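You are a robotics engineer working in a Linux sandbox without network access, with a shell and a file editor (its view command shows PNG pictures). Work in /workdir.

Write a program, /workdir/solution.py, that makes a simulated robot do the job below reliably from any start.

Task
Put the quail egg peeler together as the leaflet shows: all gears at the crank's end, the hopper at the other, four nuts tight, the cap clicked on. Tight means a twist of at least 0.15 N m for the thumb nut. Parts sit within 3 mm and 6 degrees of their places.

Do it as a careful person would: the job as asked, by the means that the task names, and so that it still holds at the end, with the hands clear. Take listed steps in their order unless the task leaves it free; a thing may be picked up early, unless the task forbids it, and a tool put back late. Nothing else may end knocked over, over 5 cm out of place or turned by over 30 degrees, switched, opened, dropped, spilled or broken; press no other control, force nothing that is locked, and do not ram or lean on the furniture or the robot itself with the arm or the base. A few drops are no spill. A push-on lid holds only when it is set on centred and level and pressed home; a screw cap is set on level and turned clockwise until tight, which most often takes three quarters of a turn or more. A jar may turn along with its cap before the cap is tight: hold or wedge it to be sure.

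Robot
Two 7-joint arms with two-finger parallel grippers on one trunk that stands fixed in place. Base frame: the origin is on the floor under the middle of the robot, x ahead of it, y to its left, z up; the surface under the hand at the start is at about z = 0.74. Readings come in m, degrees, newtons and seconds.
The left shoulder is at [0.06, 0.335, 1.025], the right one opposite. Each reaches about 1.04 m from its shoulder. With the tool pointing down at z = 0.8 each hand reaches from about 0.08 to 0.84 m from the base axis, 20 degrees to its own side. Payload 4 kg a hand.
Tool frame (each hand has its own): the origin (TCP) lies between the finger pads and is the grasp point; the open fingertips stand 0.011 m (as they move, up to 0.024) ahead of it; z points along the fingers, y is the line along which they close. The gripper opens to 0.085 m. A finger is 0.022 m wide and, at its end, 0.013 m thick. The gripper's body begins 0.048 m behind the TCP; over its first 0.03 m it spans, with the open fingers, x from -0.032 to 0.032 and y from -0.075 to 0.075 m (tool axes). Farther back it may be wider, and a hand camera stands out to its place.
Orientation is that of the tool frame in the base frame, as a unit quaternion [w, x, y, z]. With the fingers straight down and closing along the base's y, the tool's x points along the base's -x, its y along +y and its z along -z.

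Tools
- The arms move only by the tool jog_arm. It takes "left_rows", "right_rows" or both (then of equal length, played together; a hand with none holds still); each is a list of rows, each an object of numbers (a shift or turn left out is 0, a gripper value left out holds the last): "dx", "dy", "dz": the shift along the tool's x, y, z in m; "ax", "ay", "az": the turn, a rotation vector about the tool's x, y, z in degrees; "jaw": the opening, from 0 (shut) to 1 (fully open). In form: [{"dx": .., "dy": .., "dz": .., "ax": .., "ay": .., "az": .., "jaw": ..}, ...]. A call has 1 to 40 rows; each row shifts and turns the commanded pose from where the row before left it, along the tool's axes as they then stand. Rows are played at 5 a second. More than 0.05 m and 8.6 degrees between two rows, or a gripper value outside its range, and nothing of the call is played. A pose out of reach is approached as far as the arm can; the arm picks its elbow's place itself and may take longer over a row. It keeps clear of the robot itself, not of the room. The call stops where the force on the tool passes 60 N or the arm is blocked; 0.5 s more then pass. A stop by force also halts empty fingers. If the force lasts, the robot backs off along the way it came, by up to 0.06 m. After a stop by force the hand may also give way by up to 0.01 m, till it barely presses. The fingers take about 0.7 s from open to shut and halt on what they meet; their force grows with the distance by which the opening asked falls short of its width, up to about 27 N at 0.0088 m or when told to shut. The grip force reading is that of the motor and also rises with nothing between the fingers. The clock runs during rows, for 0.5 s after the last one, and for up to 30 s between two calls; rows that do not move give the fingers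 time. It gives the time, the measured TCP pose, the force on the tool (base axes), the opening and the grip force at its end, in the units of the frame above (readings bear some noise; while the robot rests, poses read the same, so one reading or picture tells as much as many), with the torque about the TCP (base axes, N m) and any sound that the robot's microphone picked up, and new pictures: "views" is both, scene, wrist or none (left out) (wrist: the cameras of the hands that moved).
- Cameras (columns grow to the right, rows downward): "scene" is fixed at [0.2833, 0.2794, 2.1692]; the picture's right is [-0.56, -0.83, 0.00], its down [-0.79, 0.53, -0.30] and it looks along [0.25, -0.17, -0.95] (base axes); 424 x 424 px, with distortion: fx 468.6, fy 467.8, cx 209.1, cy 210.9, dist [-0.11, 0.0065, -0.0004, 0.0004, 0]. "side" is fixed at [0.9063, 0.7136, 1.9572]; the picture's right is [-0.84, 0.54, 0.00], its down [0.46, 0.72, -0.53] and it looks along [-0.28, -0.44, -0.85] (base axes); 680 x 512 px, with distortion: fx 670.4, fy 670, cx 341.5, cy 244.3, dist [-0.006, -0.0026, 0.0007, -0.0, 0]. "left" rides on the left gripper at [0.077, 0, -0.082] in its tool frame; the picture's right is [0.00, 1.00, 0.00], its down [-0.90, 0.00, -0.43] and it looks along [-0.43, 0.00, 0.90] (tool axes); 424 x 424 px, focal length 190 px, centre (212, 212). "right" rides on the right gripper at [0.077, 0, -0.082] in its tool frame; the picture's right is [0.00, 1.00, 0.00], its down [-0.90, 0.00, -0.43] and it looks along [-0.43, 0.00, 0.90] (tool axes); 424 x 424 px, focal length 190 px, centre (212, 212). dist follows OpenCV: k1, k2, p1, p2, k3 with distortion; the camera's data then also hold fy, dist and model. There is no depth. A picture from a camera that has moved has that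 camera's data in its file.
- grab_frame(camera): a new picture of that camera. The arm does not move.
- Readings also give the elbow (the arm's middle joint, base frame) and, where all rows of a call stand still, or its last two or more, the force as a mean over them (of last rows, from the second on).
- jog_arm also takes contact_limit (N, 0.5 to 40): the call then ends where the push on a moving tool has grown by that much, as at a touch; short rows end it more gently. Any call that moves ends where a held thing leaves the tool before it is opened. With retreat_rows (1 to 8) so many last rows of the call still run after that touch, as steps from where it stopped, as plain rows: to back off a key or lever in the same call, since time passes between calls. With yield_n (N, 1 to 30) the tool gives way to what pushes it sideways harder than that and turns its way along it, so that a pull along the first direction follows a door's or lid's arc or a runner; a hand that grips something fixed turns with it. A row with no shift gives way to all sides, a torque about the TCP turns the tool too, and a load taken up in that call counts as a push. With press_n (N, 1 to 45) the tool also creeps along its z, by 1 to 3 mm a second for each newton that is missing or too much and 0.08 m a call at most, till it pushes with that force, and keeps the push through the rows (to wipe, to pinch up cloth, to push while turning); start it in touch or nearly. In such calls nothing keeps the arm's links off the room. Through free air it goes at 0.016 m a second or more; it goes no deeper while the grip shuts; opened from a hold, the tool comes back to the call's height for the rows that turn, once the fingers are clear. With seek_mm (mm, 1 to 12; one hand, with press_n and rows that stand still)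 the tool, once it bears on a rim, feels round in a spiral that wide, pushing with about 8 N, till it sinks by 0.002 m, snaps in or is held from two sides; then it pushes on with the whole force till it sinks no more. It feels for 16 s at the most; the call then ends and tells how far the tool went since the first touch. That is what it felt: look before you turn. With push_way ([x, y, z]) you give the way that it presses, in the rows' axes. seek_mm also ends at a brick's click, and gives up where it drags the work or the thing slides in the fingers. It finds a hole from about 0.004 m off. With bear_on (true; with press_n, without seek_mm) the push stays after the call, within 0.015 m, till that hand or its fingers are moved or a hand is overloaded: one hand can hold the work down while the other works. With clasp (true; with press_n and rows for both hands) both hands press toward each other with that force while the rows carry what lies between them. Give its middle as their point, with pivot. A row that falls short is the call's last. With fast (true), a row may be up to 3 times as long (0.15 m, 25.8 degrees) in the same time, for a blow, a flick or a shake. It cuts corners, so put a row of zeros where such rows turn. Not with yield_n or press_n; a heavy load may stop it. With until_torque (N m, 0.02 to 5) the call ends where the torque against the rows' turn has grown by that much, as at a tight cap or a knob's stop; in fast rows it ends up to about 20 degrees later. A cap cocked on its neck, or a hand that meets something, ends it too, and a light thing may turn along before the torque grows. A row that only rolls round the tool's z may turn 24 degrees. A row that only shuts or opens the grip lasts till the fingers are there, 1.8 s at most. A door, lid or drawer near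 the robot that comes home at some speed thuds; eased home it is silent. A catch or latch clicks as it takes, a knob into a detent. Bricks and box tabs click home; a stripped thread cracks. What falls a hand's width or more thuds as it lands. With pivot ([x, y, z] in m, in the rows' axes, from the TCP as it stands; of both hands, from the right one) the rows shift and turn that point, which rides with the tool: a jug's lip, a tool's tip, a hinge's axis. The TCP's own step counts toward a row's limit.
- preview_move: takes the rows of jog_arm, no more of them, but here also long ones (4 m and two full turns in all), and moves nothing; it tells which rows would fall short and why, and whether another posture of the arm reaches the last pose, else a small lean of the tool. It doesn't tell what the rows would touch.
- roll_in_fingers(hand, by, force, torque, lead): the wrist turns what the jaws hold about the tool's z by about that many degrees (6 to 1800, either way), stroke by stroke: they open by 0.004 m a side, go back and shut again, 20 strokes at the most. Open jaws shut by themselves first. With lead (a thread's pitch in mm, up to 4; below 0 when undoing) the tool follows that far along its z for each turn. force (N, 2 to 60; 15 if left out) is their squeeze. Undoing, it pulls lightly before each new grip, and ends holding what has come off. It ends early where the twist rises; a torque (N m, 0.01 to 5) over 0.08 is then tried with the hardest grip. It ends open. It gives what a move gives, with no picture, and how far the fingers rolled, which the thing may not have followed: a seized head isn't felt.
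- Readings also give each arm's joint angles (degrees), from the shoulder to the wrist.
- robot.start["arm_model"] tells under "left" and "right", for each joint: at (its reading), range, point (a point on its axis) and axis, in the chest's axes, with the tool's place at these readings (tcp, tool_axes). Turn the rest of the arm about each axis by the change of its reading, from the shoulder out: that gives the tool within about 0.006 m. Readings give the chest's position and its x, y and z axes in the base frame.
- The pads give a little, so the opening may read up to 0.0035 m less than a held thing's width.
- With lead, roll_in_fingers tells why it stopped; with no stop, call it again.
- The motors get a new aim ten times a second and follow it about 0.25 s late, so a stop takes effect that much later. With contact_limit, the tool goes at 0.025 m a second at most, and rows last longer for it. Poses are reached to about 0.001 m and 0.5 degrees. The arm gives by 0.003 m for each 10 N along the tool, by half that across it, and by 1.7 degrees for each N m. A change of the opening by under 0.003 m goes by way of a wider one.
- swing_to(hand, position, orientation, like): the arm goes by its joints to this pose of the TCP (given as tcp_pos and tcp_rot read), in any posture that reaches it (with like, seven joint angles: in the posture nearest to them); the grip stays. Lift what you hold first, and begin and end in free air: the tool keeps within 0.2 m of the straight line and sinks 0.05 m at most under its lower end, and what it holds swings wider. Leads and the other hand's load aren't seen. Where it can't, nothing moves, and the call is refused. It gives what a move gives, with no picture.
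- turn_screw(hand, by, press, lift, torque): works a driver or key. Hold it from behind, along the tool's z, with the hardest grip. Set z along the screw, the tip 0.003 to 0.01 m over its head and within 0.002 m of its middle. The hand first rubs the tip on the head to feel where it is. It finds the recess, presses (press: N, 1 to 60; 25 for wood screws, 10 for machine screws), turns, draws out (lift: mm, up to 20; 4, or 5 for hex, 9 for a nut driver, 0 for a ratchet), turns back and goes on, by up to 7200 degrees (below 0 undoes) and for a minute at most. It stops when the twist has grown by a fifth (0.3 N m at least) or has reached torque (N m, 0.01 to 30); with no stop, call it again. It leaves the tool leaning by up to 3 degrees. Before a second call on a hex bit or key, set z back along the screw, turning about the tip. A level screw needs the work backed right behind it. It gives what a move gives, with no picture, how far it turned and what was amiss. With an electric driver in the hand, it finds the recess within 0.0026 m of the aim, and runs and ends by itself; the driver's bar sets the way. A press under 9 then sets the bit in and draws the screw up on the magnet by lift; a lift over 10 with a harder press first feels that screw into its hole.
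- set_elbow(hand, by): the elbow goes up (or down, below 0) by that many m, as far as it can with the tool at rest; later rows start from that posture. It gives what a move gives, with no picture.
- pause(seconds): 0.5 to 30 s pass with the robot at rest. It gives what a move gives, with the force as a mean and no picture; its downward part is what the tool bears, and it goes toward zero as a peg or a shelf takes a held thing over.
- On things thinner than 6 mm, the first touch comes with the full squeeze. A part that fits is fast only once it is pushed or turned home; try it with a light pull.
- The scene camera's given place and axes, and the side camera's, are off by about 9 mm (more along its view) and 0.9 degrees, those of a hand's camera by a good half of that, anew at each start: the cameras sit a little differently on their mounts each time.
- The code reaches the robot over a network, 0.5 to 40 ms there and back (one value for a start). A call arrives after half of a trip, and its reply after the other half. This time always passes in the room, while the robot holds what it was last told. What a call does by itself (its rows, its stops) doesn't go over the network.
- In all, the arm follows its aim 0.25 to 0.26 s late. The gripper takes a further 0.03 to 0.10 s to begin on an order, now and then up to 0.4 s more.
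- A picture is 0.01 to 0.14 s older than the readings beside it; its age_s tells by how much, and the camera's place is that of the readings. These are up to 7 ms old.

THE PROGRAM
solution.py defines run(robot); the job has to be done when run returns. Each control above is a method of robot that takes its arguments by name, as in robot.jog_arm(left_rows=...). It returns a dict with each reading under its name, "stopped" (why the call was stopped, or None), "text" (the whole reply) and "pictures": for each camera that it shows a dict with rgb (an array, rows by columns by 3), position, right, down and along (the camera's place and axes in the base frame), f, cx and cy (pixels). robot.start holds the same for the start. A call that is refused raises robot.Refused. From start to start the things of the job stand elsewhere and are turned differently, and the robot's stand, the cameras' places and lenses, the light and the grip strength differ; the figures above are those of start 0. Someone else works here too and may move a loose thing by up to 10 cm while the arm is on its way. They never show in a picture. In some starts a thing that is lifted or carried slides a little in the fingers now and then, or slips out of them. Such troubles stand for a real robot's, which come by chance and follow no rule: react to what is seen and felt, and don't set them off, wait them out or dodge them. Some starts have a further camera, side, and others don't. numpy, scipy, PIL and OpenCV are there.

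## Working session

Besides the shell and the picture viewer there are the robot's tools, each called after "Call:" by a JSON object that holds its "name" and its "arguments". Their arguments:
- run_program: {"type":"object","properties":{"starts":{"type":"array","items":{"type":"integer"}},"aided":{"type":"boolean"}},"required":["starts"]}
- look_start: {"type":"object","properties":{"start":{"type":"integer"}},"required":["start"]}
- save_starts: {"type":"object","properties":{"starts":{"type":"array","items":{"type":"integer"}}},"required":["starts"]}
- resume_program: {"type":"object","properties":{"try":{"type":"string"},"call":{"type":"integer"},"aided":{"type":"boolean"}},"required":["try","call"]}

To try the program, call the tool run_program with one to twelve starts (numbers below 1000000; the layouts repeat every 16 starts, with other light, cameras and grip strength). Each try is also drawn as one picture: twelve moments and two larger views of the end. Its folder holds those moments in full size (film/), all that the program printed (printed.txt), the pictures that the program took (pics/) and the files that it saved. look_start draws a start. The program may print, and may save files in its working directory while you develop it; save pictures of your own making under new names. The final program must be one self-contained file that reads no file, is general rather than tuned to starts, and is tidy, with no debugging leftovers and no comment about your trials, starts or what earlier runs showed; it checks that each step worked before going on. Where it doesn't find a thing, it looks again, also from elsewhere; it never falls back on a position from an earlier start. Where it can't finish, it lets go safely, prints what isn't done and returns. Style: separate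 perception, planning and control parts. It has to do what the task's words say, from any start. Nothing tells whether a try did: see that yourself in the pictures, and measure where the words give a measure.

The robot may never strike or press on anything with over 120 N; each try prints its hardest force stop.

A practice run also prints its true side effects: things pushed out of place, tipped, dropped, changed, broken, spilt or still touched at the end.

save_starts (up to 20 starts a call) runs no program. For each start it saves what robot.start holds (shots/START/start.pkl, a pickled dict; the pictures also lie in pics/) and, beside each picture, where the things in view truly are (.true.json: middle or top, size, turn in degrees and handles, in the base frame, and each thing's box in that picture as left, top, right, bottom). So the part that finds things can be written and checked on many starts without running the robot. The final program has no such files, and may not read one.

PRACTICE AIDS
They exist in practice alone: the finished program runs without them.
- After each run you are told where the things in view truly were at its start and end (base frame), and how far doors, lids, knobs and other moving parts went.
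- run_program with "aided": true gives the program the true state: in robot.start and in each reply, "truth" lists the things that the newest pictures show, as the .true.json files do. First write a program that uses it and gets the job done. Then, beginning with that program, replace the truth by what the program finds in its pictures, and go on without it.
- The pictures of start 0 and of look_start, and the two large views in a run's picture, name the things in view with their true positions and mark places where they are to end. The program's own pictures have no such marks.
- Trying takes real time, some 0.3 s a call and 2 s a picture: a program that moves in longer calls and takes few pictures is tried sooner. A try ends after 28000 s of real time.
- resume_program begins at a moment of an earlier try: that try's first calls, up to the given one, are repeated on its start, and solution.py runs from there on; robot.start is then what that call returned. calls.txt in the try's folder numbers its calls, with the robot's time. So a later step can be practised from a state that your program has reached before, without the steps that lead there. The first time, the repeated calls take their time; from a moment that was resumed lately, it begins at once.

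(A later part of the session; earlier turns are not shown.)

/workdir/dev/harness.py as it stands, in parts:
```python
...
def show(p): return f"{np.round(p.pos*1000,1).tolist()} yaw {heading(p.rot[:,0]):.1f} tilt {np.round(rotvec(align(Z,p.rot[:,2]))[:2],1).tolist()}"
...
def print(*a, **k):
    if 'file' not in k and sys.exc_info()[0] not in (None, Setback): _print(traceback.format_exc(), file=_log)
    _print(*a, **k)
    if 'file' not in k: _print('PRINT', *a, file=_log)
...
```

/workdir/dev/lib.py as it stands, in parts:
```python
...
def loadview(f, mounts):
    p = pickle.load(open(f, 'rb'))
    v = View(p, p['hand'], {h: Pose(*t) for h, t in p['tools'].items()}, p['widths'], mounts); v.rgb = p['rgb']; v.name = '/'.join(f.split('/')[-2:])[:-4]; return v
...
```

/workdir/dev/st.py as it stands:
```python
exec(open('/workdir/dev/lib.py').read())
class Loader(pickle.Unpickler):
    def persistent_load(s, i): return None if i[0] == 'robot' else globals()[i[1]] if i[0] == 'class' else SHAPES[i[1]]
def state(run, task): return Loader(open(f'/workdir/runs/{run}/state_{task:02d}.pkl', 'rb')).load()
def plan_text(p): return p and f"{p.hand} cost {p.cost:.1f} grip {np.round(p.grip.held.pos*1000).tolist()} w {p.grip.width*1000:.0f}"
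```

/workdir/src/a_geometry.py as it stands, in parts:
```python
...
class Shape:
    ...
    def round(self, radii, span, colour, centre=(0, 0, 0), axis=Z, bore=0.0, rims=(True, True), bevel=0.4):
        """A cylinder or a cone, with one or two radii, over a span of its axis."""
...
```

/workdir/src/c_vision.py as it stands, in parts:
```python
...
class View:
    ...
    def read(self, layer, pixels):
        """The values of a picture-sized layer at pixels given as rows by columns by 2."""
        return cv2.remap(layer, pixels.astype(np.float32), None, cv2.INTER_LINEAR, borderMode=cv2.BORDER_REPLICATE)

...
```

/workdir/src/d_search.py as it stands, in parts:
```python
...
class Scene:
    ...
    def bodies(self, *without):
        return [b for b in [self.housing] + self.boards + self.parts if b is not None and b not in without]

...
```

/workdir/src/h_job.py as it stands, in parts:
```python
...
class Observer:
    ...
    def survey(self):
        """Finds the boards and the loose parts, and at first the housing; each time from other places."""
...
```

```bash
cd /workdir; ls; ls runs | tail -20; cat dev/mk.sh; cat dev/t48.py; nproc; free -g
```

```text
dev
pics
runs
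shots
solution.py
src
start0
v
023_start76
023_start77
023_start78
023_start79
024_start81
024_start86
024_start90
024_start92
024_start93
024_start95
025_start100
025_start101
025_start103
025_start104
025_start107
025_start96
025_start98
025_start99
026_start99
027_start107
#!/bin/bash
# usage: mk.sh [final | python lines appended to the harness]
cd /workdir
if [ "$1" = final ]; then cat src/[a-z]_*.py > solution.py; else (cat src/[a-z]_*.py dev/harness.py; echo "$1") > solution.py; fi
cd /tmp && python -c "exec(open('/workdir/solution.py').read())" && echo ok
# offline survey on the recorded views of a run
exec(open('/workdir/dev/st.py').read())
run=sys.argv[1]; J=state(run,0); files=iter(sorted(glob.glob(f'/workdir/runs/{run}/v*.pkl')))
def inspect(hand,target,distance,stances=((-90,0),(90,0))): return [loadview(next(files),J.rig.mounts) for _ in stances]
J.observer.inspect=inspect; t0=time.time(); J.observer.survey()
for b in J.scene.bodies(): print(b.kind,show(b.pose))
print(time.time()-t0, J.planner.housing_spot())
2
               total        used        free      shared  buff/cache   available
Mem:               3           0           3           0           0           3
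Swap:              0           0           0
```

```bash
cd /workdir; cat src/h_job.py
```

```text
# =============================================================================
# The job
# =============================================================================

# How far a body may shift (mm) and turn (degrees) in a fit: at first, and if that does not convince.
STANDING, STANDING_WIDE = (3, 3, 0.3, 0.05, 0.05, 2), (8, 8, 0.3, 0.05, 0.05, 6)
HELD, HELD_WIDE = (1.5, 0.3, 1, 0.2, 0.7, 0.3), (3, 0.4, 2.5, 1, 5, 3)
FITTED, FITTED_WIDE = (1, 1, 0.6, 0.5, 0.5, 0.5), (4, 4, 4, 4, 4, 4)
LEANING, LEANING_WIDE = (2, 2, 2, 4, 4, 4), (4, 4, 4, 10, 10, 10)
# The moves that lead to the poses from which a fit begins anew.
SLIDES = ([at(x, 0, z) for x, z in ((7, 0), (-7, 0), (0, 8), (0, 15))]
          + [Pose(rot=turn(Y, t * way)) for t in (12, 26, 45) for way in SIGNS])
NUDGES = [at(x, y) for x, y in ((12, 0), (-12, 0), (0, 12), (0, -12))]
SLANTS, TILTINGS = ([Pose(rot=turn(turn(Z, 360 * k / count) @ X, tilt)) for tilt, count in rings for k in range(count)]
                    for rings in ([(14, 8)], [(25, 6), (50, 10)]))
# The parts that go on a pin or into a ring, how far above their seats some parts are when they are
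# first felt, and how loosely some lie till they are held down.
BORED = ('nut', 'hopper', 'gear', 'crank', 'cap')
STOPS_SHORT = {'worm': 0.008, 'cap': 0.0065}
LOOSE_FITS = {'bar': (0.004, 14), 'crank': (0.0035, 8), 'cap': (0.004, 14)}
# The kinds of parts, the plainest to see first.
KINDS = ('basket', 'roller', 'hood', 'plate', 'worm', 'bar', 'hopper', 'gear', 'crank', 'nut', 'cap')
SMALL, RACKED = ('nut', 'cap'), ('plate', 'roller', 'worm', 'bar')
PILES = (0.033, 0.057, 0.081, 0.103, 0.126)  # heights over the table at which to look for a part on top of others
TRIES = 8  # for each task
MISHAPS = Setback, ValueError, IndexError  # a fit or a plan that has nothing to go on fails like a step
# The rolls and pitches of a hand that show a place from three sides.
THREE_SIDES = (-120, 15), (0, -10), (120, 15)


class Observer:
    """Takes the hand cameras around and keeps the scene up to date."""

    def __init__(self, scene, planner, mover):
        self.scene, self.planner, self.mover = scene, planner, mover
        self.surveys = 0

    def look(self):
        return self.mover.rig.look(self.mover.hand)

    def inspect(self, hand, target, distance, stances=((-90, 0), (90, 0))):
        """Views of a target, from some rolls and pitches of a hand."""
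        self.mover.use(hand)
        roll, views = self.mover.rig.joints(hand)[6], []
        for stance in stances if abs(stances[0][0] - roll) <= abs(stances[-1][0] - roll) else stances[::-1]:
            self.mover.travel(self.planner.viewpoint(hand, np.array(target), distance, *stance),
                              None if self.mover.load else OPEN)
            views.append(self.look())
        return views

    def overview(self, distance, side):
        """Views of all that lies within the arms' reach."""
        spots = (('left', 0.4, side), ('left', 0.1, side), ('right', 0.0, -side), ('right', -0.28, -side))
        return [view for hand, y, way in spots
                for view in self.inspect(hand, (0.6, y, TABLE), distance, ((90 * way, 0),))]

    def calibrate(self, hand):
        """Finds how a hand's camera sits on its mount, from views all round the housing."""
        housing = self.scene.housing
        views = self.inspect(hand, housing.pose.pos + Z * 0.04, 0.25, ((-125, 22), (-45, -15), (45, -15), (125, 22)))
        if fit_mount(views, housing) < 0.62:
            self.mover.rig.mounts[hand] = Pose()
            raise Setback('the pictures of the housing do not agree')
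        return views

    def lacks(self, kind):
        """How many parts of a kind have yet to be found."""
        return sum(step.kind == kind for step in STEPS) - sum(part.kind == kind for part in self.scene.parts)

    def survey(self):
        """Finds the boards and the loose parts, and at first the housing; each time from other places."""
        scene, count, fresh = self.scene, self.surveys, not self.scene.boards
        self.surveys += 1
        wide, close, around = self.overview(0.37 + 0.03 * (count % 3), (-1) ** count), [], []
        if fresh:
            found = search(wide, 'housing', lambda spots: np.abs(spots[:, 0] - 0.6) < 0.35, (), height=0)
            if not found or found[0][0] < POSSIBLE:
                raise Setback('the housing is not seen')
            scene.housing = found[0][1]
        else:
            self.watch_housing(wide)
        boards = sorted(find_boards(wide), key=lambda b: b.pose.pos[1])
        if len(boards) < 2:
            raise Setback('the boards with the parts are not seen')
        for hand, board in zip(HANDS[::-1], boards):
            around += self.calibrate(hand) if fresh else []
            close += self.inspect(hand, board.pose.pos - X * 0.03, 0.29)
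        scene.boards = boards
        scene.parts = [p for p in scene.parts if p.parent or self.still_there(wide + close, p)]
        scene.mark_bench()
        doubts = self.spot_parts(wide, close, around)
        for kind in filter(self.lacks, KINDS):
            self.follow_up(kind, doubts[kind] + self.sightings(close, kind, scene.near_bench(0.05)))
        scene.mark_bench()
        scene.mark_rails()

    def still_there(self, views, part):
        inside = clearance(part.shape, part.pose, [self.scene.housing]) < 0.001
        return inside or refit(views, part, self.scene.bodies(part), STANDING) > CONVINCING + 0.05

    def spot_parts(self, wide, close, around):
        """Enters the upright parts that are surely seen. Returns, for each kind, the doubtful sightings."""
        scene, views, doubts, known = self.scene, wide + close, {}, len(self.scene.parts)
        for kind in filter(self.lacks, KINDS):
            scanned = views + around if kind in SMALL else views if kind == 'bar' else wide
            found = search(scanned, kind, scene.near_bench(0.05), scene.bodies(), self.lacks(kind),
                           witnesses=[v for v in views if v not in scanned])
            sure = [part for rating, part in found[:self.lacks(kind)] if rating > (PLAIN if kind in SMALL else SURE)
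                    and (kind != 'nut' or boss_shows(views, part, scene.bodies()) < 0.33)]
            doubts[kind] = [(rating, part) for rating, part in found if part not in sure]
            scene.parts += sure
        for board in scene.boards:
            fit(views, [board], [(5, 5, 0.01, 0.01, 0.01, 2)], scene.bodies())
        for part in scene.parts[known:]:
            self.refine(views, part)
        return doubts

    def refine(self, views, body, close=False):
        """Fits a loose body; a small one may lean on a board's edge. Returns its likeness."""
        others, slack = self.scene.bodies(body), STANDING if is_level(body) else LEANING
        if body.kind in SMALL and abs(self.scene.off_boards(body.pose.pos)) < 0.02:
            refit(views, body, others, slack, LEANING_WIDE, NUDGES + TILTINGS)
        elif close and (lowest(body.shape, body.pose) > TABLE + 0.02 or body.kind in RACKED):
            refit(views, body, others, slack, LEANING_WIDE, NUDGES + SLANTS)
            along = [Pose(axis * 0.007 * way) for axis in body.pose.rot.T for way in SIGNS]
            refit(views, body, others, slack, LEANING_WIDE, along)
        else:
            refit(views, body, others, slack, STANDING_WIDE if is_level(body) else LEANING_WIDE, NUDGES)
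        if close and body.kind == 'nut' and abs(body.pose.rot[2, 2]) > 0.85:
            settle_side(views, body, others)
        level(views, body, self.scene)
        return likeness(views, body, others)

    def sightings(self, views, kind, allowed, heights=(BOARD,)):
        """What some views may show of further parts of a kind, upright or toppled, each with its merit."""
        found = []
        for height, down in itertools.product(heights, LIES.get(kind, [-Z])):
            borne = self.scene.piles(height) if height > BOARD else allowed
            found += search(views, kind, lambda points: allowed(points) & borne(points), self.scene.bodies(),
                            down=down, height=height)[:2]
        found = [(rating, part) for rating, part in found if rating > POSSIBLE and allowed(part.centre)]
        return sorted(found, key=by_score, reverse=True)

    def follow_up(self, kind, sightings):
        """Takes a closer look at the likeliest sightings, till no part of a kind is lacking."""
        visited = []
        for rating, part in sorted(sightings, key=by_score, reverse=True):
            spot = part.centre
            new = all(norm(spot - other) > 0.02 for other in visited) and not coincides(part, self.scene.bodies())
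            if rating > POSSIBLE and new and self.lacks(kind) and len(visited) < 6:
                visited.append(spot)
                self.make_out(kind, spot, 0.035)

    def make_out(self, kind, spot, radius=0.4, heights=(BOARD,)):
        """Looks at a spot from three sides, and enters the part of a kind that lies within a radius of it,
        at one of some heights over the table. Tells whether one does."""
        others, on_bench = self.scene.bodies(), self.scene.near_bench(0.15)
        for _ in range(2):
            target = np.array([*spot[:2], TABLE + np.mean(heights) - BOARD])
            views = self.inspect(self.planner.driver(target + Z * 0.15, self.mover.costs()), target,
                                 0.21 + SHAPES[kind].radius / 2, THREE_SIDES)
            reach = radius + SHAPES[kind].radius
            parts = [part for _, part in self.sightings(views, kind, lambda points: on_bench(points) & (
                norm((points - target)[..., :2]) < reach), heights)[:4]]
            for part in parts:
                self.refine(views, part, close=True)
            rated = [(merit(views, part, others), confirmed(views, part, others), part) for part in parts]
            rating, agreed, part = max(rated, key=lambda r: r[0] + 0.1 * r[1], default=(0, False, None))
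            if rating < CONVINCING:
                return False
            spot, radius = part.centre, 0.035
            if norm((spot - target)[:2]) < 0.06:
                break
        if rating < (SURE if max(heights) > BOARD else 0.6) or not agreed:
            return False
        self.scene.parts.append(part)
        return True

    def rummage(self, kind):
        """Looks for a part of a kind on top of the housing and of the rack. Tells whether one lies there."""
        return (self.make_out(kind, self.scene.housing.pose.pos, 0.15, PILES)
                or self.make_out(kind, self.scene.rails.pose.pos, 0.18, PILES[:1]))

    def comb(self, kind):
        """Looks all over the bench for a part of a kind."""
        middles = [b.pose.pos for b in [self.scene.housing] + self.scene.boards]
        if not (any(self.make_out(kind, middle + X * x) for x in (-0.12, 0.04) for middle in middles)
                or self.rummage(kind)):
            raise Setback(f'no {kind} is seen')

    def watch_housing(self, views):
        """Fits the housing to views of one hand. If they leave doubt, the hand goes to look for it
        from farther off. Tells whether the hand could stay where it was."""
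        housing, others = self.scene.housing, self.scene.bodies(self.scene.housing)
        before = housing.pose
        fit(views, [housing], [STANDING], others)
        share, count = support(views, housing, others)
        if share > 0.62 and count > 30:
            return True
        housing.pose = before
        for distance in (0.29, 0.36):
            views = self.inspect(self.mover.hand, before.pos + Z * 0.04, distance)
            if refit(views, housing, others, STANDING) > 0.6 or chase(views, housing, others) > CONVINCING:
                return False
            housing.pose = before
        raise Setback('the housing is not seen')

    def watch_load(self, views):
        """Fits the held part, beginning where it was last known to lie in the fingers. Returns its likeness."""
        mover, part = self.mover, self.mover.load
        others, part.pose = self.scene.bodies(part), mover.hold
        margin = 0.04 + 3 / max(support(views, part, others)[1], 15)  # few samples are easily fitted to anything
        rating = refit(views, part, others, HELD, HELD_WIDE, SLIDES, margin, least=0.62)
        if not alike(part.kind, part.pose, mover.hold, 0.0015, 1.5):
            mover.hold = part.pose
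        return rating

    def sits(self, part, seat, distance, degrees):
        """Whether a fitted part is seen in its seat; in doubt it is looked at from two more sides."""
        views, others = [self.look()], self.scene.bodies(part)
        for again in (False, True):
            if again:
                views = self.inspect(self.mover.hand, part.place()(part.shape.middle), 0.18)
            self.watch_housing(views)
            rating = refit(views, part, others, FITTED, FITTED_WIDE, margin=0.12)
            if rating > CONVINCING - 0.07 * again and alike(part.kind, part.pose, seat, distance, degrees):
                return True
        return False

    def nut_height(self, nut):
        """How high a nut stands on its stud, in mm."""
        views = [self.look()]
        self.watch_housing(views)
        nut.pose = Pose((*min((at(x, y).pos[:2] for x, y in STUDS), key=lambda p: norm(p - nut.pose.pos[:2])),
                         nut.pose.pos[2]))
        slack = (0.3, 0.3, 3, 0.01, 0.01, 0.01)
        if refit(views, nut, self.scene.bodies(nut), slack, slack, [at(z=-3), at(z=3)]) < 0.4:
            raise Setback('the nut is not seen on its stud')
        return nut.pose.pos[2] / MM


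class Job:
    """The leaflet's steps, each tried till it is seen to have worked."""

    def __init__(self, robot):
        self.rig, self.scene = Rig(robot), Scene()
        self.planner = Planner(self.scene, self.rig.reach)
        self.mover = Mover(self.rig, self.planner)
        self.observer = Observer(self.scene, self.planner, self.mover)
        self.done, self.doubts, self.origin = {}, [], None
        self.lost, self.stale = None, False  # a part to look for with the place to look, and whether things have moved

    def tasks(self):
        """Each task's name, its method and that method's arguments."""
        tasks = [('finding the parts', self.begin, ()), ('bringing the housing within reach', self.slide_housing, ())]
        nuts = [k for k, step in enumerate(STEPS) if step.kind == 'nut']
        for k, step in enumerate(STEPS):
            tasks.append((f'fitting the {step.kind}', self.install, (k,)))
            if k in nuts[::2]:
                tasks.append(('running a nut down', self.run_down, (k,)))
            if k in nuts[1::2]:
                tasks += [('tightening a nut', self.tighten, (j,)) for j in (k, k - 1, k)]
        return tasks + [('checking the peeler', self.review, ())]

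    def run(self):
        tasks = self.tasks()
        for index, (name, method, arguments) in enumerate(tasks):
            if not self.persist(name, method, arguments):
< truncated lines 271-281 >
...     return True
            except MISHAPS as setback:
                print(f'While {name}: {setback}.')
                self.recover()
        return False

    def recover(self):
        """Brings the scene and the hand into a state from which a task can begin anew."""
        mover, part = self.mover, self.mover.load
        if mover.emptied:
            mover.load = None
            self.forget(part, mover.tool.pos)

    def forget(self, part, near):
        self.scene.parts.remove(part)
        self.lost = part.kind, near

    def finish(self):
        """Puts down what is still held and takes the hands away."""
        for action in (self.put_down, self.mover.park):
            try:
                action()
            except MISHAPS as setback:
                print(f'While clearing the hands: {setback}.')

    def begin(self):
        self.mover.hand = 'right'
        self.mover.use('left')
        self.observer.survey()

    def grasp(self, body, plan):
        """Looks at a body from just above its grip and, if the plan still holds, brings the fingers round it."""
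        mover, grip, before = self.mover, plan.grip, body.pose @ plan.grip.approach
        mover.use(plan.hand)
        mover.travel(mover.reach.leaned(before @ at(z=-65), before.pos), grip.width + grip.play)
        views = [self.observer.look()]
        if body is self.scene.housing:
            if not self.observer.watch_housing(views):
                return False
        elif self.observer.refine(views, body) < CONVINCING:
            raise Setback(f'the {body.kind} is not where it was')
        goal = body.pose @ grip.approach
        shift, turned = goal.gap(before)
        if shift > 0.008 or turned > 5:
            self.stale |= shift > 0.008 and body.kind in RACKED
            return False
        near = goal @ at(z=-25)
        mover.move(near, length=0.02)
        mover.settle(near, 0.0015)
        if mover.feel(goal, 5) and mover.tool.gap(goal)[0] > 0.003:
            mover.back_off()
            raise Setback(f'the fingers met something before they were round the {body.kind}')
        return True

    def slide_housing(self):
        mover, housing = self.mover, self.scene.housing
        for _ in range(4):
            goal = self.planner.housing_spot()
            plan = goal and self.planner.pull(goal, self.rig.tools(), mover.costs())
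            if not plan:
                return
            if self.grasp(housing, plan):
                break
        else:
            raise Setback('the housing is not where it was')
        mover.grip(0)
        hold, end = mover.tool.inv() @ housing.pose, mover.tool.shifted((goal.pos - housing.pose.pos) * [1, 1, 0])
        mover.move(end, length=0.008)
        short = (end.pos - mover.tool.pos) * [1, 1, 0]  # the arm gives under the drag
        mover.move(end.shifted(0.6 * short), length=0.008)
        slid = mover.tool @ hold
        housing.pose = Pose((*slid.pos[:2], housing.pose.pos[2]), turn(Z, heading(slid.rot[:, 0])))
        mover.release(GRIP_PLAY)
        self.observer.watch_housing(self.observer.inspect(mover.hand, housing.pose.pos + Z * 0.04, 0.25))

    def pick(self, part, plan):
        """Takes up a part. Tells whether it was where the plan has it."""
        mover, grip = self.mover, plan.grip
        try:
            if not self.grasp(part, plan):
                return False
        except Setback:
            self.planner.failed.append((plan.hand, part.pose @ grip.approach))
            self.stale |= part.kind in RACKED
            if clearance(part.shape, part.pose, [self.scene.housing]) > 0.001:
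                self.forget(part, part.centre)
            raise
        skew = part.pose @ grip.approach @ (part.pose @ grip.held).inv()
        mover.grip(0)
        if abs(mover.width - grip.width) > 0.004:
            mover.grip(grip.width + grip.play)
            mover.back_off()
            self.forget(part, part.pose.pos)
            raise Setback(f'the fingers did not close on the {part.kind} as planned')
        self.origin = part.pose if clearance(part.shape, part.pose, [self.scene.housing]) > 0.01 else None
        part.pose = skew @ part.pose
        part.attach(mover.hand, self.rig.tools())
        middle = grip.held.inv()(part.shape.middle)
        part.pose = part.pose.shifted(Y * (middle - part.centre)[1])
        mover.load, mover.load_width, mover.hold = part, grip.width, part.pose
        mover.move(mover.tool.shifted(Z * 0.03), length=0.008)
        return True

    def put_down(self, goal=None):
        """Sets the held part down: at a goal, or else upright on a free spot or where it was taken."""
        mover, part = self.mover, self.mover.load
        if not part:
            return
        spots = itertools.islice(self.planner.spots(part, mover.tool.pos), 30)
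        for options in itertools.chain([[goal]] if goal else [], spots, [[self.origin]] if self.origin else []):
            for lift in np.outer((0, 0.003, 0.007), Z):  # fingertips that reach below the part meet the ground first
                pose = self.planner.delivery(part, mover.width, [o.shifted(lift) for o in options], 0.02, mover.tool)
                if pose:
                    mover.travel((pose @ part.pose.inv()).shifted(Z * 0.02))
                    mover.feel(mover.tool.shifted(-Z * 0.024), 3, length=0.002)
                    part.parent, part.pose = None, pose.shifted(-lift)
                    mover.release()
                    return
        raise Setback(f'there is no place to put the {part.kind} down')

    def seat(self, step):
        """A step's place in the housing; the hopper's goes with the hood."""
        if step.kind == 'hopper':
            return self.scene.fitted('hood')[0].pose @ at(z=-RIM) @ step.seat
        return step.seat

    def goals(self, step):
        return variants(step.kind, self.scene.housing.pose @ self.seat(step))

    def catch_up(self, kind):
        """Looks for what has been lost or moved, and makes sure that a loose part of a kind is known."""
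        lost, self.lost = self.lost, None
        if (lost and not self.observer.make_out(*lost)) or self.stale:
            self.observer.survey()
            self.stale = False
        if lost and self.observer.lacks(kind):
            self.observer.rummage(kind)
        if not self.scene.loose(kind):
            self.observer.comb(kind)

    def fetch(self, k):
        """Takes up a part for a step; by way of the table if it has toppled or if no grip suits both ends."""
        step, mover, planner = STEPS[k], self.mover, self.planner
        for _ in range(8):
            self.catch_up(step.kind)
            goal_sets = [self.goals(s) for s in STEPS[k:] if s.kind == step.kind]
            tools, hands = self.rig.tools(), mover.costs()
            part, plan = planner.assignment(step.kind, goal_sets, step.hover, tools, hands)
            direct = plan and tilt_of(part) < 40
            detour = None if direct else planner.detour(part, goal_sets[0], step.hover, tools, hands)
            if not plan and not detour:
                break
            if self.pick(part, detour or plan):
                if not detour:
                    return
                self.put_down(detour.goal)
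                self.forget(part, part.centre)
        self.stale = True
        self.scene.parts = [p for p in self.scene.parts if p.parent or p.kind != step.kind
                            or clearance(p.shape, p.pose, [self.scene.housing]) < 0.001]
        raise Setback(f'there is no way to take the {step.kind} to its place')

    def aim(self, step):
        """The tool's pose that puts the held part in its seat."""
        mover = self.mover
        goal = self.planner.delivery(mover.load, mover.width, self.goals(step), step.hover, mover.tool)
        if goal is None:
            self.put_down()
            raise Setback(f'the {step.kind} cannot be fitted as it lies in the fingers')
        return goal @ mover.load.pose.inv()

    def line_up(self, step, heights):
        """Holds the part at some heights over its seat and looks each time. Returns the aim."""
        mover, observer, views = self.mover, self.observer, []
        for height in heights:
            goal = mover.reach.leaned(self.aim(step).shifted(Z * height), longest=0.731)
            if views:
                mover.move(goal, length=0.02)
                mover.settle(goal, 0.002)
            else:
                mover.travel(goal)
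            views.append(observer.look())
            if observer.watch_load(views[-1:]) < POSSIBLE:
                self.put_down()
                raise Setback(f'the {step.kind} is not made out in the fingers')
            if not observer.watch_housing(views):
                return self.aim(step)
        for hood in self.scene.fitted('hood') if step.kind == 'hopper' else ():
            refit(views, hood, self.scene.bodies(hood), (1.5, 1, 0.1, 0.05, 0.05, 0.5))
        return self.aim(step)

    def lower(self, step, goal, height, seek):
        """Lowers the held part from a height over its seat. Tells whether it has gone in."""
        mover, enough = self.mover, goal.pos[2] + STOPS_SHORT.get(step.kind, 0.0025)
        for gap in (0.009, 0.0055, 0.0025):  # each stage makes good what the joints' friction left of the last
            mover.move(goal.shifted(Z * (height + gap)), length=0.005)
        self.rig.heard = ''
        mover.feel(goal.shifted(-Z * 0.003), 3, length=0.0015)
        if enough < mover.tool.pos[2] < goal.pos[2] + step.entry - 0.005 and not self.rig.clicked:
            mover.feel(goal.shifted(-Z * 0.003), 6.5, length=0.0015)
        if seek and mover.tool.pos[2] > enough and not self.rig.clicked:
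            mover.seek()
        deep = mover.tool.pos[2] < enough
        return (self.rig.clicked or (deep and mover.click())) if step.kind == 'cap' else deep

    def insert(self, step):
        """Brings the held part into its seat; where it meets a rim, it is lifted and tried a little aside.
        Feeling round comes last for a long part, which it may turn in the fingers."""
        mover, tries = self.mover, 2 if step.kind in BORED else 4
        high = CEILING - lowest(mover.load.shape, self.scene.housing.pose @ step.seat)
        for first in range(0, 3 * tries, tries):
            aim, height = self.line_up(step, (step.hover,) if first else (high, step.hover)), step.entry
            if mover.tool.gap(aim.shifted(Z * step.hover))[0] > 0.01:
                mover.travel(aim.shifted(Z * step.hover))
            for k in range(first, first + tries):
                aside = turn(Z, 137.5 * k) @ X * 0.6 * MM * math.sqrt(k) * (k > first)
                last = k == first + tries - 1
                if self.lower(step, aim.shifted(aside), height, last or step.kind in BORED):
                    return
                height = min(mover.tool.pos[2] - aim.pos[2], step.entry + 0.004)
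                mover.move(mover.tool.shifted(Z * 0.004), length=0.004)
            mover.move(mover.tool.shifted(Z * (aim.pos[2] + step.hover - mover.tool.pos[2])), length=0.01)
        self.put_down()
        raise Setback(f'the {step.kind} does not go into its place')

    def install(self, k):
        step, mover, housing = STEPS[k], self.mover, self.scene.housing
        if not mover.load:
            self.fetch(k)
        part = mover.load
        self.insert(step)
        held = housing.pose.inv() @ part.place(self.rig.tools())
        if step.kind == 'nut' and held.pos[2] / MM < NUT_START - 1.8:
            self.put_down()
            part.pose = part.pose @ at(z=-4) @ NUT_FLIP
            raise Setback('the nut slides down its stud, so it is upside down')
        seat = min(variants(step.kind, self.seat(step)), key=lambda v: v.gap(held)[1])
        part.parent, part.pose = housing, Pose((*held.pos[:2], seat.pos[2]), seat.rot)
        mover.release(0.005 if step.kind == 'worm' else RELEASE_PLAY)
        if not self.observer.sits(part, seat, *LOOSE_FITS.get(step.kind, (0.0028, 5))):
            part.parent, part.pose = None, part.place()
            raise Setback(f'the {step.kind} does not sit in its place')
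        self.done[k] = part

    def come_to_nut(self, nut):
        """Brings open fingers round a nut on its stud, the tool along the stud."""
        mover = self.mover
        centre = nut.place().pos + Z * NUT_GRIP * MM
        mover.use(self.planner.driver(centre, mover.costs()))
        if norm(mover.tool.pos - centre) > 0.005:
            above = mover.reach.pose(centre + Z * 0.035, -Z, np.clip(self.rig.joints(mover.hand)[6], -120, 120))
            mover.travel(mover.reach.leaned(above, longest=0.729), NUT_OPEN)
            self.observer.nut_height(nut)
            goal = mover.over(nut.place().pos)
            if mover.tool.gap(goal.shifted(Z * 0.035))[0] > 0.02:
                raise Setback('the housing is not where it was')
            mover.feel(goal, 6)

    def spin(self, nut, height):
        """Turns a nut down to a height in mm. Returns the height that is then seen."""
        while nut.pose.pos[2] / MM > height + 0.1:
            degrees = min((nut.pose.pos[2] / MM - height) / NUT_LEAD * 360, STROKE)
            self.mover.stroke(nut.place().pos, degrees)
            nut.pose = nut.pose.shifted(-Z * MM * NUT_LEAD * degrees / 360)
        return self.observer.nut_height(nut)

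    def run_down(self, k):
        """Leaves the first nut of a bar just clear of it, since one tight nut alone would tip the bar."""
        self.come_to_nut(self.done[k])
        if self.spin(self.done[k], NUT_SEAT + 1.5) > NUT_SEAT + 2.6:
            raise Setback('the nut has not gone down')

    def tighten(self, k):
        nut = self.done[k]
        self.come_to_nut(nut)
        if nut.pose.pos[2] / MM > NUT_SEAT + 0.9 and self.spin(nut, NUT_SEAT) > NUT_SEAT + 1.5:
            raise Setback('the nut has not gone down')
        if not any(self.mover.tighten(nut.place().pos) for _ in range(3)):
            raise Setback('the nut does not come tight')
        if abs(self.observer.nut_height(nut) - NUT_SEAT) > 1.8:
            raise Setback('the nut has come tight at the wrong height')

    def review(self):
        """Looks at the finished peeler from three sides."""
        mover, housing = self.mover, self.scene.housing
        views = self.observer.inspect(mover.hand, housing.pose.pos + Z * 0.08, 0.22, ((-110, 10), (0, -10), (110, 10)))
        self.observer.watch_housing(views)
        for k, part in self.done.items():
            if STEPS[k].kind in ('bar', 'nut', 'hood', 'hopper', 'gear', 'crank', 'cap'):
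                rating = refit(views, part, self.scene.bodies(part), FITTED, FITTED_WIDE)
                seat = STEPS[k].seat.shifted(Z * MM * (NUT_SEAT - NUT_START) * (part.kind == 'nut'))
                if rating < POSSIBLE or not alike(part.kind, part.pose, seat, 0.003, 6):
                    self.doubts.append(part.kind)


def run(robot):
    Job(robot).run()
```

```bash
cd /workdir; export OMP_NUM_THREADS=1; cat > dev/t49.py <<'EOF'
exec(open('/workdir/dev/st.py').read())
run=sys.argv[1]; J=state(run,0); files=iter(sorted(glob.glob(f'/workdir/runs/{run}/v*.pkl')))
def inspect(hand,target,distance,stances=((-90,0),(90,0))):
    print('inspect',hand,np.round(target,3),len(stances))
    return [loadview(next(files),J.rig.mounts) for _ in stances]
J.observer.inspect=inspect
old=J.observer.spot_parts
def sp(*a):
    d=old(*a)
    for k,v in d.items(): print('doubts',k,[(round(r,2),show(p.pose)) for r,p in v])
    return d
J.observer.spot_parts=sp
def fu(kind,s): print('follow',kind,[(round(r,2),show(p.pose)) for r,p in s])
J.observer.follow_up=fu
t0=time.time(); J.observer.survey()
for b in J.scene.bodies(): print(b.kind,show(b.pose))
EOF
python dev/t49.py 024_start81; sed -n 1,45p runs/024_start81/log.txt | cut -c1-200
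```

```text
inspect left [0.6  0.4  0.74] 1
inspect left [0.6  0.1  0.74] 1
inspect right [0.6  0.   0.74] 1
inspect right [ 0.6  -0.28  0.74] 1
inspect right [ 0.612 -0.022  0.777] 4
inspect right [ 0.548 -0.284  0.74 ] 2
inspect left [ 0.611 -0.02   0.78 ] 4
inspect left [0.544 0.28  0.74 ] 2
doubts basket [(np.float64(0.47), '[544.95, 334.87, 738.72] yaw 83.93 tilt [-9.27, -1.87]')]
doubts roller []
doubts hood [(np.float64(0.37), '[733.22, -423.09, 739.36] yaw 79.52 tilt [-0.79, 0.99]'), (np.float64(0.36), '[697.03, -415.82, 751.03] yaw 106.73 tilt [-1.65, 2.64]'), (np.float64(0.36), '[684.07, -462.11, 742.98] yaw -173.89 tilt [-0.95, -2.78]')]
doubts plate [(np.float64(0.43), '[661.84, -259.83, 752.47] yaw 91.31 tilt [-0.91, -8.99]'), (np.float64(0.2), '[589.81, 301.58, 746.76] yaw 112.70 tilt [2.85, -0.13]')]
doubts worm [(np.float64(0.28), '[397.61, -390.63, 753.87] yaw 82.67 tilt [0.68, -0.04]')]
doubts bar [(np.float64(0.2), '[483.4, -114.16, 750.91] yaw 37.90 tilt [1.64, -1.16]'), (np.float64(0.17), '[488.13, 51.65, 745.55] yaw 158.65 tilt [0.82, 1.12]')]
doubts hopper [(np.float64(0.32), '[724.62, 210.28, 736.71] yaw -0.98 tilt [-3.58, 9.02]'), (np.float64(0.12), '[595.59, 424.69, 745.83] yaw 0.04 tilt [-1.46, 3.87]'), (np.float64(0.12), '[728.74, 439.93, 739.99] yaw -1.26 tilt [1.72, -4.51]')]
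doubts gear []
doubts crank [(np.float64(0.25), '[421.94, 393.5, 735.74] yaw -80.03 tilt [-1.35, -1.7]')]
doubts nut [(np.float64(0.87), '[447.05, -426.44, 738.52] yaw -0.83 tilt [0.47, 1.07]'), (np.float64(0.15), '[696.94, 141.49, 736.07] yaw 4.31 tilt [-2.01, -0.36]'), (np.float64(0.12), '[559.67, 139.92, 742.03] yaw -0.07 tilt [-0.04, 0.45]'), (np.float64(0.11), '[534.63, -154.03, 749.47] yaw -5.73 tilt [3.63, -2.1]')]
doubts cap [(np.float64(0.25), '[572.99, 450.7, 743.97] yaw 0.08 tilt [0.39, 0.25]')]
follow nut [(np.float64(0.87), '[447.05, -426.44, 738.52] yaw -0.83 tilt [0.47, 1.07]'), (np.float64(0.15), '[696.94, 141.49, 736.07] yaw 4.31 tilt [-2.01, -0.36]'), (np.float64(0.12), '[559.67, 139.92, 742.03] yaw -0.07 tilt [-0.04, 0.45]'), (np.float64(0.11), '[534.63, -154.03, 749.47] yaw -5.73 tilt [3.63, -2.1]'), (np.float64(0.84), '[448.04, -425.77, 740.96] yaw -0.03 tilt [-0.1, -0.01]'), (np.float64(0.71), '[451.55, -429.53, 752.57] yaw 95.07 tilt [-47.64, -2.13]'), (np.float64(0.7), '[442.79, -426.37, 761.32] yaw 19.61 tilt [-36.88, 81.18]'), (np.float64(0.67), '[449.18, -424.46, 762.5] yaw -179.81 tilt [148.16, 101.49]'), (np.float64(0.5), '[449.71, -427.83, 746.74] yaw -165.59 tilt [79.52, -41.81]'), (np.float64(0.43), '[542.96, 227.53, 758.25] yaw 179.97 tilt [48.45, -172.97]')]
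housing [609.8, -20.45, 739.44] yaw 88.18 tilt [0.06, 0.02]
board [573.74, -284.04, 740.0] yaw 1.76 tilt [-0.0, -0.0]
board [571.93, 285.08, 740.0] yaw -2.57 tilt [-0.0, 0.0]
basket [529.79, 296.47, 748.0] yaw 104.40 tilt [0.0, 0.0]
roller [617.46, -283.46, 766.0] yaw -88.29 tilt [0.0, 0.0]
roller [571.48, -284.91, 766.0] yaw -88.18 tilt [0.0, 0.0]
hood [673.89, 322.88, 748.0] yaw -92.59 tilt [0.0, -0.0]
plate [717.18, -218.51, 748.0] yaw 91.70 tilt [-0.0, -0.0]
plate [720.84, -342.56, 748.0] yaw 91.49 tilt [-0.0, -0.0]
worm [663.4, -282.14, 766.0] yaw -88.07 tilt [0.0, 0.0]
bar [525.81, -286.38, 756.0] yaw 91.75 tilt [-0.0, 0.0]
bar [481.88, -287.63, 756.0] yaw 91.75 tilt [0.0, 0.0]
hopper [683.09, 191.62, 748.0] yaw -3.26 tilt [0.0, -0.0]
gear [571.98, 166.56, 748.0] yaw 1.55 tilt [0.0, -0.0]
crank [385.0, 371.93, 748.0] yaw -13.42 tilt [0.0, 0.0]
nut [433.95, -217.91, 748.0] yaw -0.69 tilt [0.0, 0.0]
nut [433.22, -258.94, 748.0] yaw -1.35 tilt [0.0, 0.0]
nut [410.9, -308.56, 748.0] yaw 1.02 tilt [0.0, 0.0]
cap [411.79, 73.48, 740.0] yaw 2.59 tilt [0.0, 0.0]
TASK 0 finding the parts () after call 0 t=0 wall 21:13:42
   [1] t=5.4 23 r [339.5, -530.1, 1028.7] w=85.3 F=[-0.3, -0.1, -0.3] Tz=-0.02 j=[-82, 12, -56, 102, 11, 72, 49] 
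   [2] t=8.9 15 l [597.8, 422.5, 1024.6] w=85.2 F=[-0.5, 0.5, 0.4] Tz=-0.02 j=[-6, 34, 7, 64, -4, 83, 96] 
   [3] picture v001 lag 1.1
   [4] t=11.4 9 l [610.7, 115.4, 1020.9] w=85.2 F=[-0.4, 0.2, -0.2] Tz=-0.03 j=[21, 41, -2, 51, 2, 88, 91] 
   [5] picture v002 lag 0.9
   [6] t=15.6 18 l [338.4, 532.0, 1030.1] w=85.2 F=[-1.0, 0.2, 0.3] Tz=0.02 j=[-15, 6, 24, 103, -3, 71, 65] 
   [7] t=20.3 20 r [608.1, -15.3, 1024.2] w=85.3 F=[-0.8, 0.8, -1.0] Tz=-0.02 j=[18, 56, -56, 32, 45, 103, 77] 
   [8] picture v003 lag 1.2
   [9] t=22.6 9 r [605.6, -300.2, 1024.5] w=85.3 F=[0.3, -0.5, 0.4] Tz=-0.01 j=[-22, 45, -60, 62, 38, 91, 68] 
   [10] picture v004 lag 1.0
  search housing 12s
     0.73 [612.1, -21.9, 737.2] yaw 88.2 tilt [-0.4, -0.2] true-fit [-1.3, 0.4, 2.9] yaw 88.0 tilt 0
     0.37 [603.5, -45.1, 741.5] yaw 71.0 tilt [1.5, 0.4] true-fit [2.2, 26.6, -1.8] yaw 88.0 tilt 0
   [11] t=36.1 11 r [588.1, -11.2, 945.0] w=85.3 F=[-0.5, 0.4, -0.5] Tz=-0.01 j=[15, 52, -58, 70, 65, 82, 81] 
   [12] picture v005 lag 0.9
   [13] t=39.5 14 r [592.0, -100.5, 923.3] w=85.3 F=[0.5, -0.6, -1.1] Tz=0.0 j=[-13, 51, -61, 78, 37, 62, 28] 
   [14] picture v006 lag 1.3
   [15] t=44.2 20 r [533.0, -0.5, 925.9] w=85.3 F=[-0.1, 0.2, -0.4] Tz=0.0 j=[27, 39, -25, 80, 33, 61, -77] 
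   [16] picture v007 lag 1.1
   [17] t=47.6 14 r [610.1, -47.2, 946.0] w=85.3 F=[0.0, 0.2, -0.4] Tz=0.01 j=[5, 42, -24, 71, -4, 59, -116] 
   [18] picture v008 lag 0.9
  calibrate right [610.7, -19.5, 739.8] yaw 88.2 tilt [0.1, -0.0] [0.9, 0.92, 0.9, 0.92] mount [ 0.4  0.1 -2. ] [ 0.29 -0.11  0.14] 23s
   [19] t=50.7 7 r [545.2, -251.5, 941.5] w=85.3 F=[-0.7, 0.0, 0.0] Tz=-0.02 j=[-2, 31, -18, 86, 10, 65, -102] 
   [20] picture v009 lag 0.8
   [21] t=56.8 27 r [550.6, -318.2, 946.1] w=85.3 F=[0.0, 0.4, 0.5] Tz=0.01 j=[-33, 44, -63, 85, 40, 76, 62] 
   [22] picture v010 lag 1.2
   [23] t=59.8 12 r [336.8, -528.8, 1030.3] w=85.3 F=[-0.3, 0.0, -0.8] Tz=0.01 j=[-88, 14, -64, 102, 14, 72, 46] 
   [24] t=66.0 28 l [588.9, -27.8, 945.4] w=85.2 F=[0.1, -0.6, -0.2] Tz=0.02 j=[39, 43, -10, 66, 30, 66, 101] 
   [25] picture v011 lag 0.8
   [26] t=69.4 14 l [594.8, 59.0, 929.4] w=85.2 F=[0.1, 0.2, 0.3] Tz=0.04 j=[16, 39, -8, 74, -9, 59, 60] 
   [27] picture v012 lag 1.0
   [28] t=73.8 19 l [532.5, -34.4, 927.8] w=85.2 F=[0.6, 0.3, 0.2] Tz=0.0 j=[60, 40, 28, 76, -8, 57, -47] 
   [29] picture v013 lag 1.1
   [30] t=77.3 14 l [610.2, 4.6, 949.0] w=85.2 F=[-0.1, 0.0, 0.2] Tz=-0.01 j=[36, 45, 31, 66, -45, 72, -92] 
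   [31] picture v014 lag 1.3
  calibrate left [609.8, -20.4, 739.4] yaw 88.2 tilt [0.1, 0.0] [0.91, 0.91, 0.92, 0.93] mount [7.1 0.8 4. ] [-0.33 -0.44 -0.26] 24s
   [32] t=81.2 8 l [539.7, 248.3, 942.6] w=85.2 F=[1.2, 0.5, -0.5] Tz=0.0 j=[35, 33, 40, 88, -22, 68, -74] 
   [33] picture v015 lag 1.2
   [34] t=87.4 28 l [546.9, 311.4, 946.2] w=85.2 F=[0.5, 0.5, 1.3] Tz=-0.02 j=[-1, 29, -4, 87, 2, 64, 93] 
   [35] picture v016 lag 1.0
  search basket 10s
     0.90 [529.7, 296.5, 747.3] yaw 104.4 tilt [-0.1, 0.3] true-fit [1.3, -0.5, 0.7] yaw -76.0 tilt 0
     0.47 [544.9, 334.9, 738.7] yaw 83.9 tilt [-9.3, -1.9] true-fit [-13.4, -41.6, 9.5] yaw -76.0 tilt 0
  search roller 7s
```

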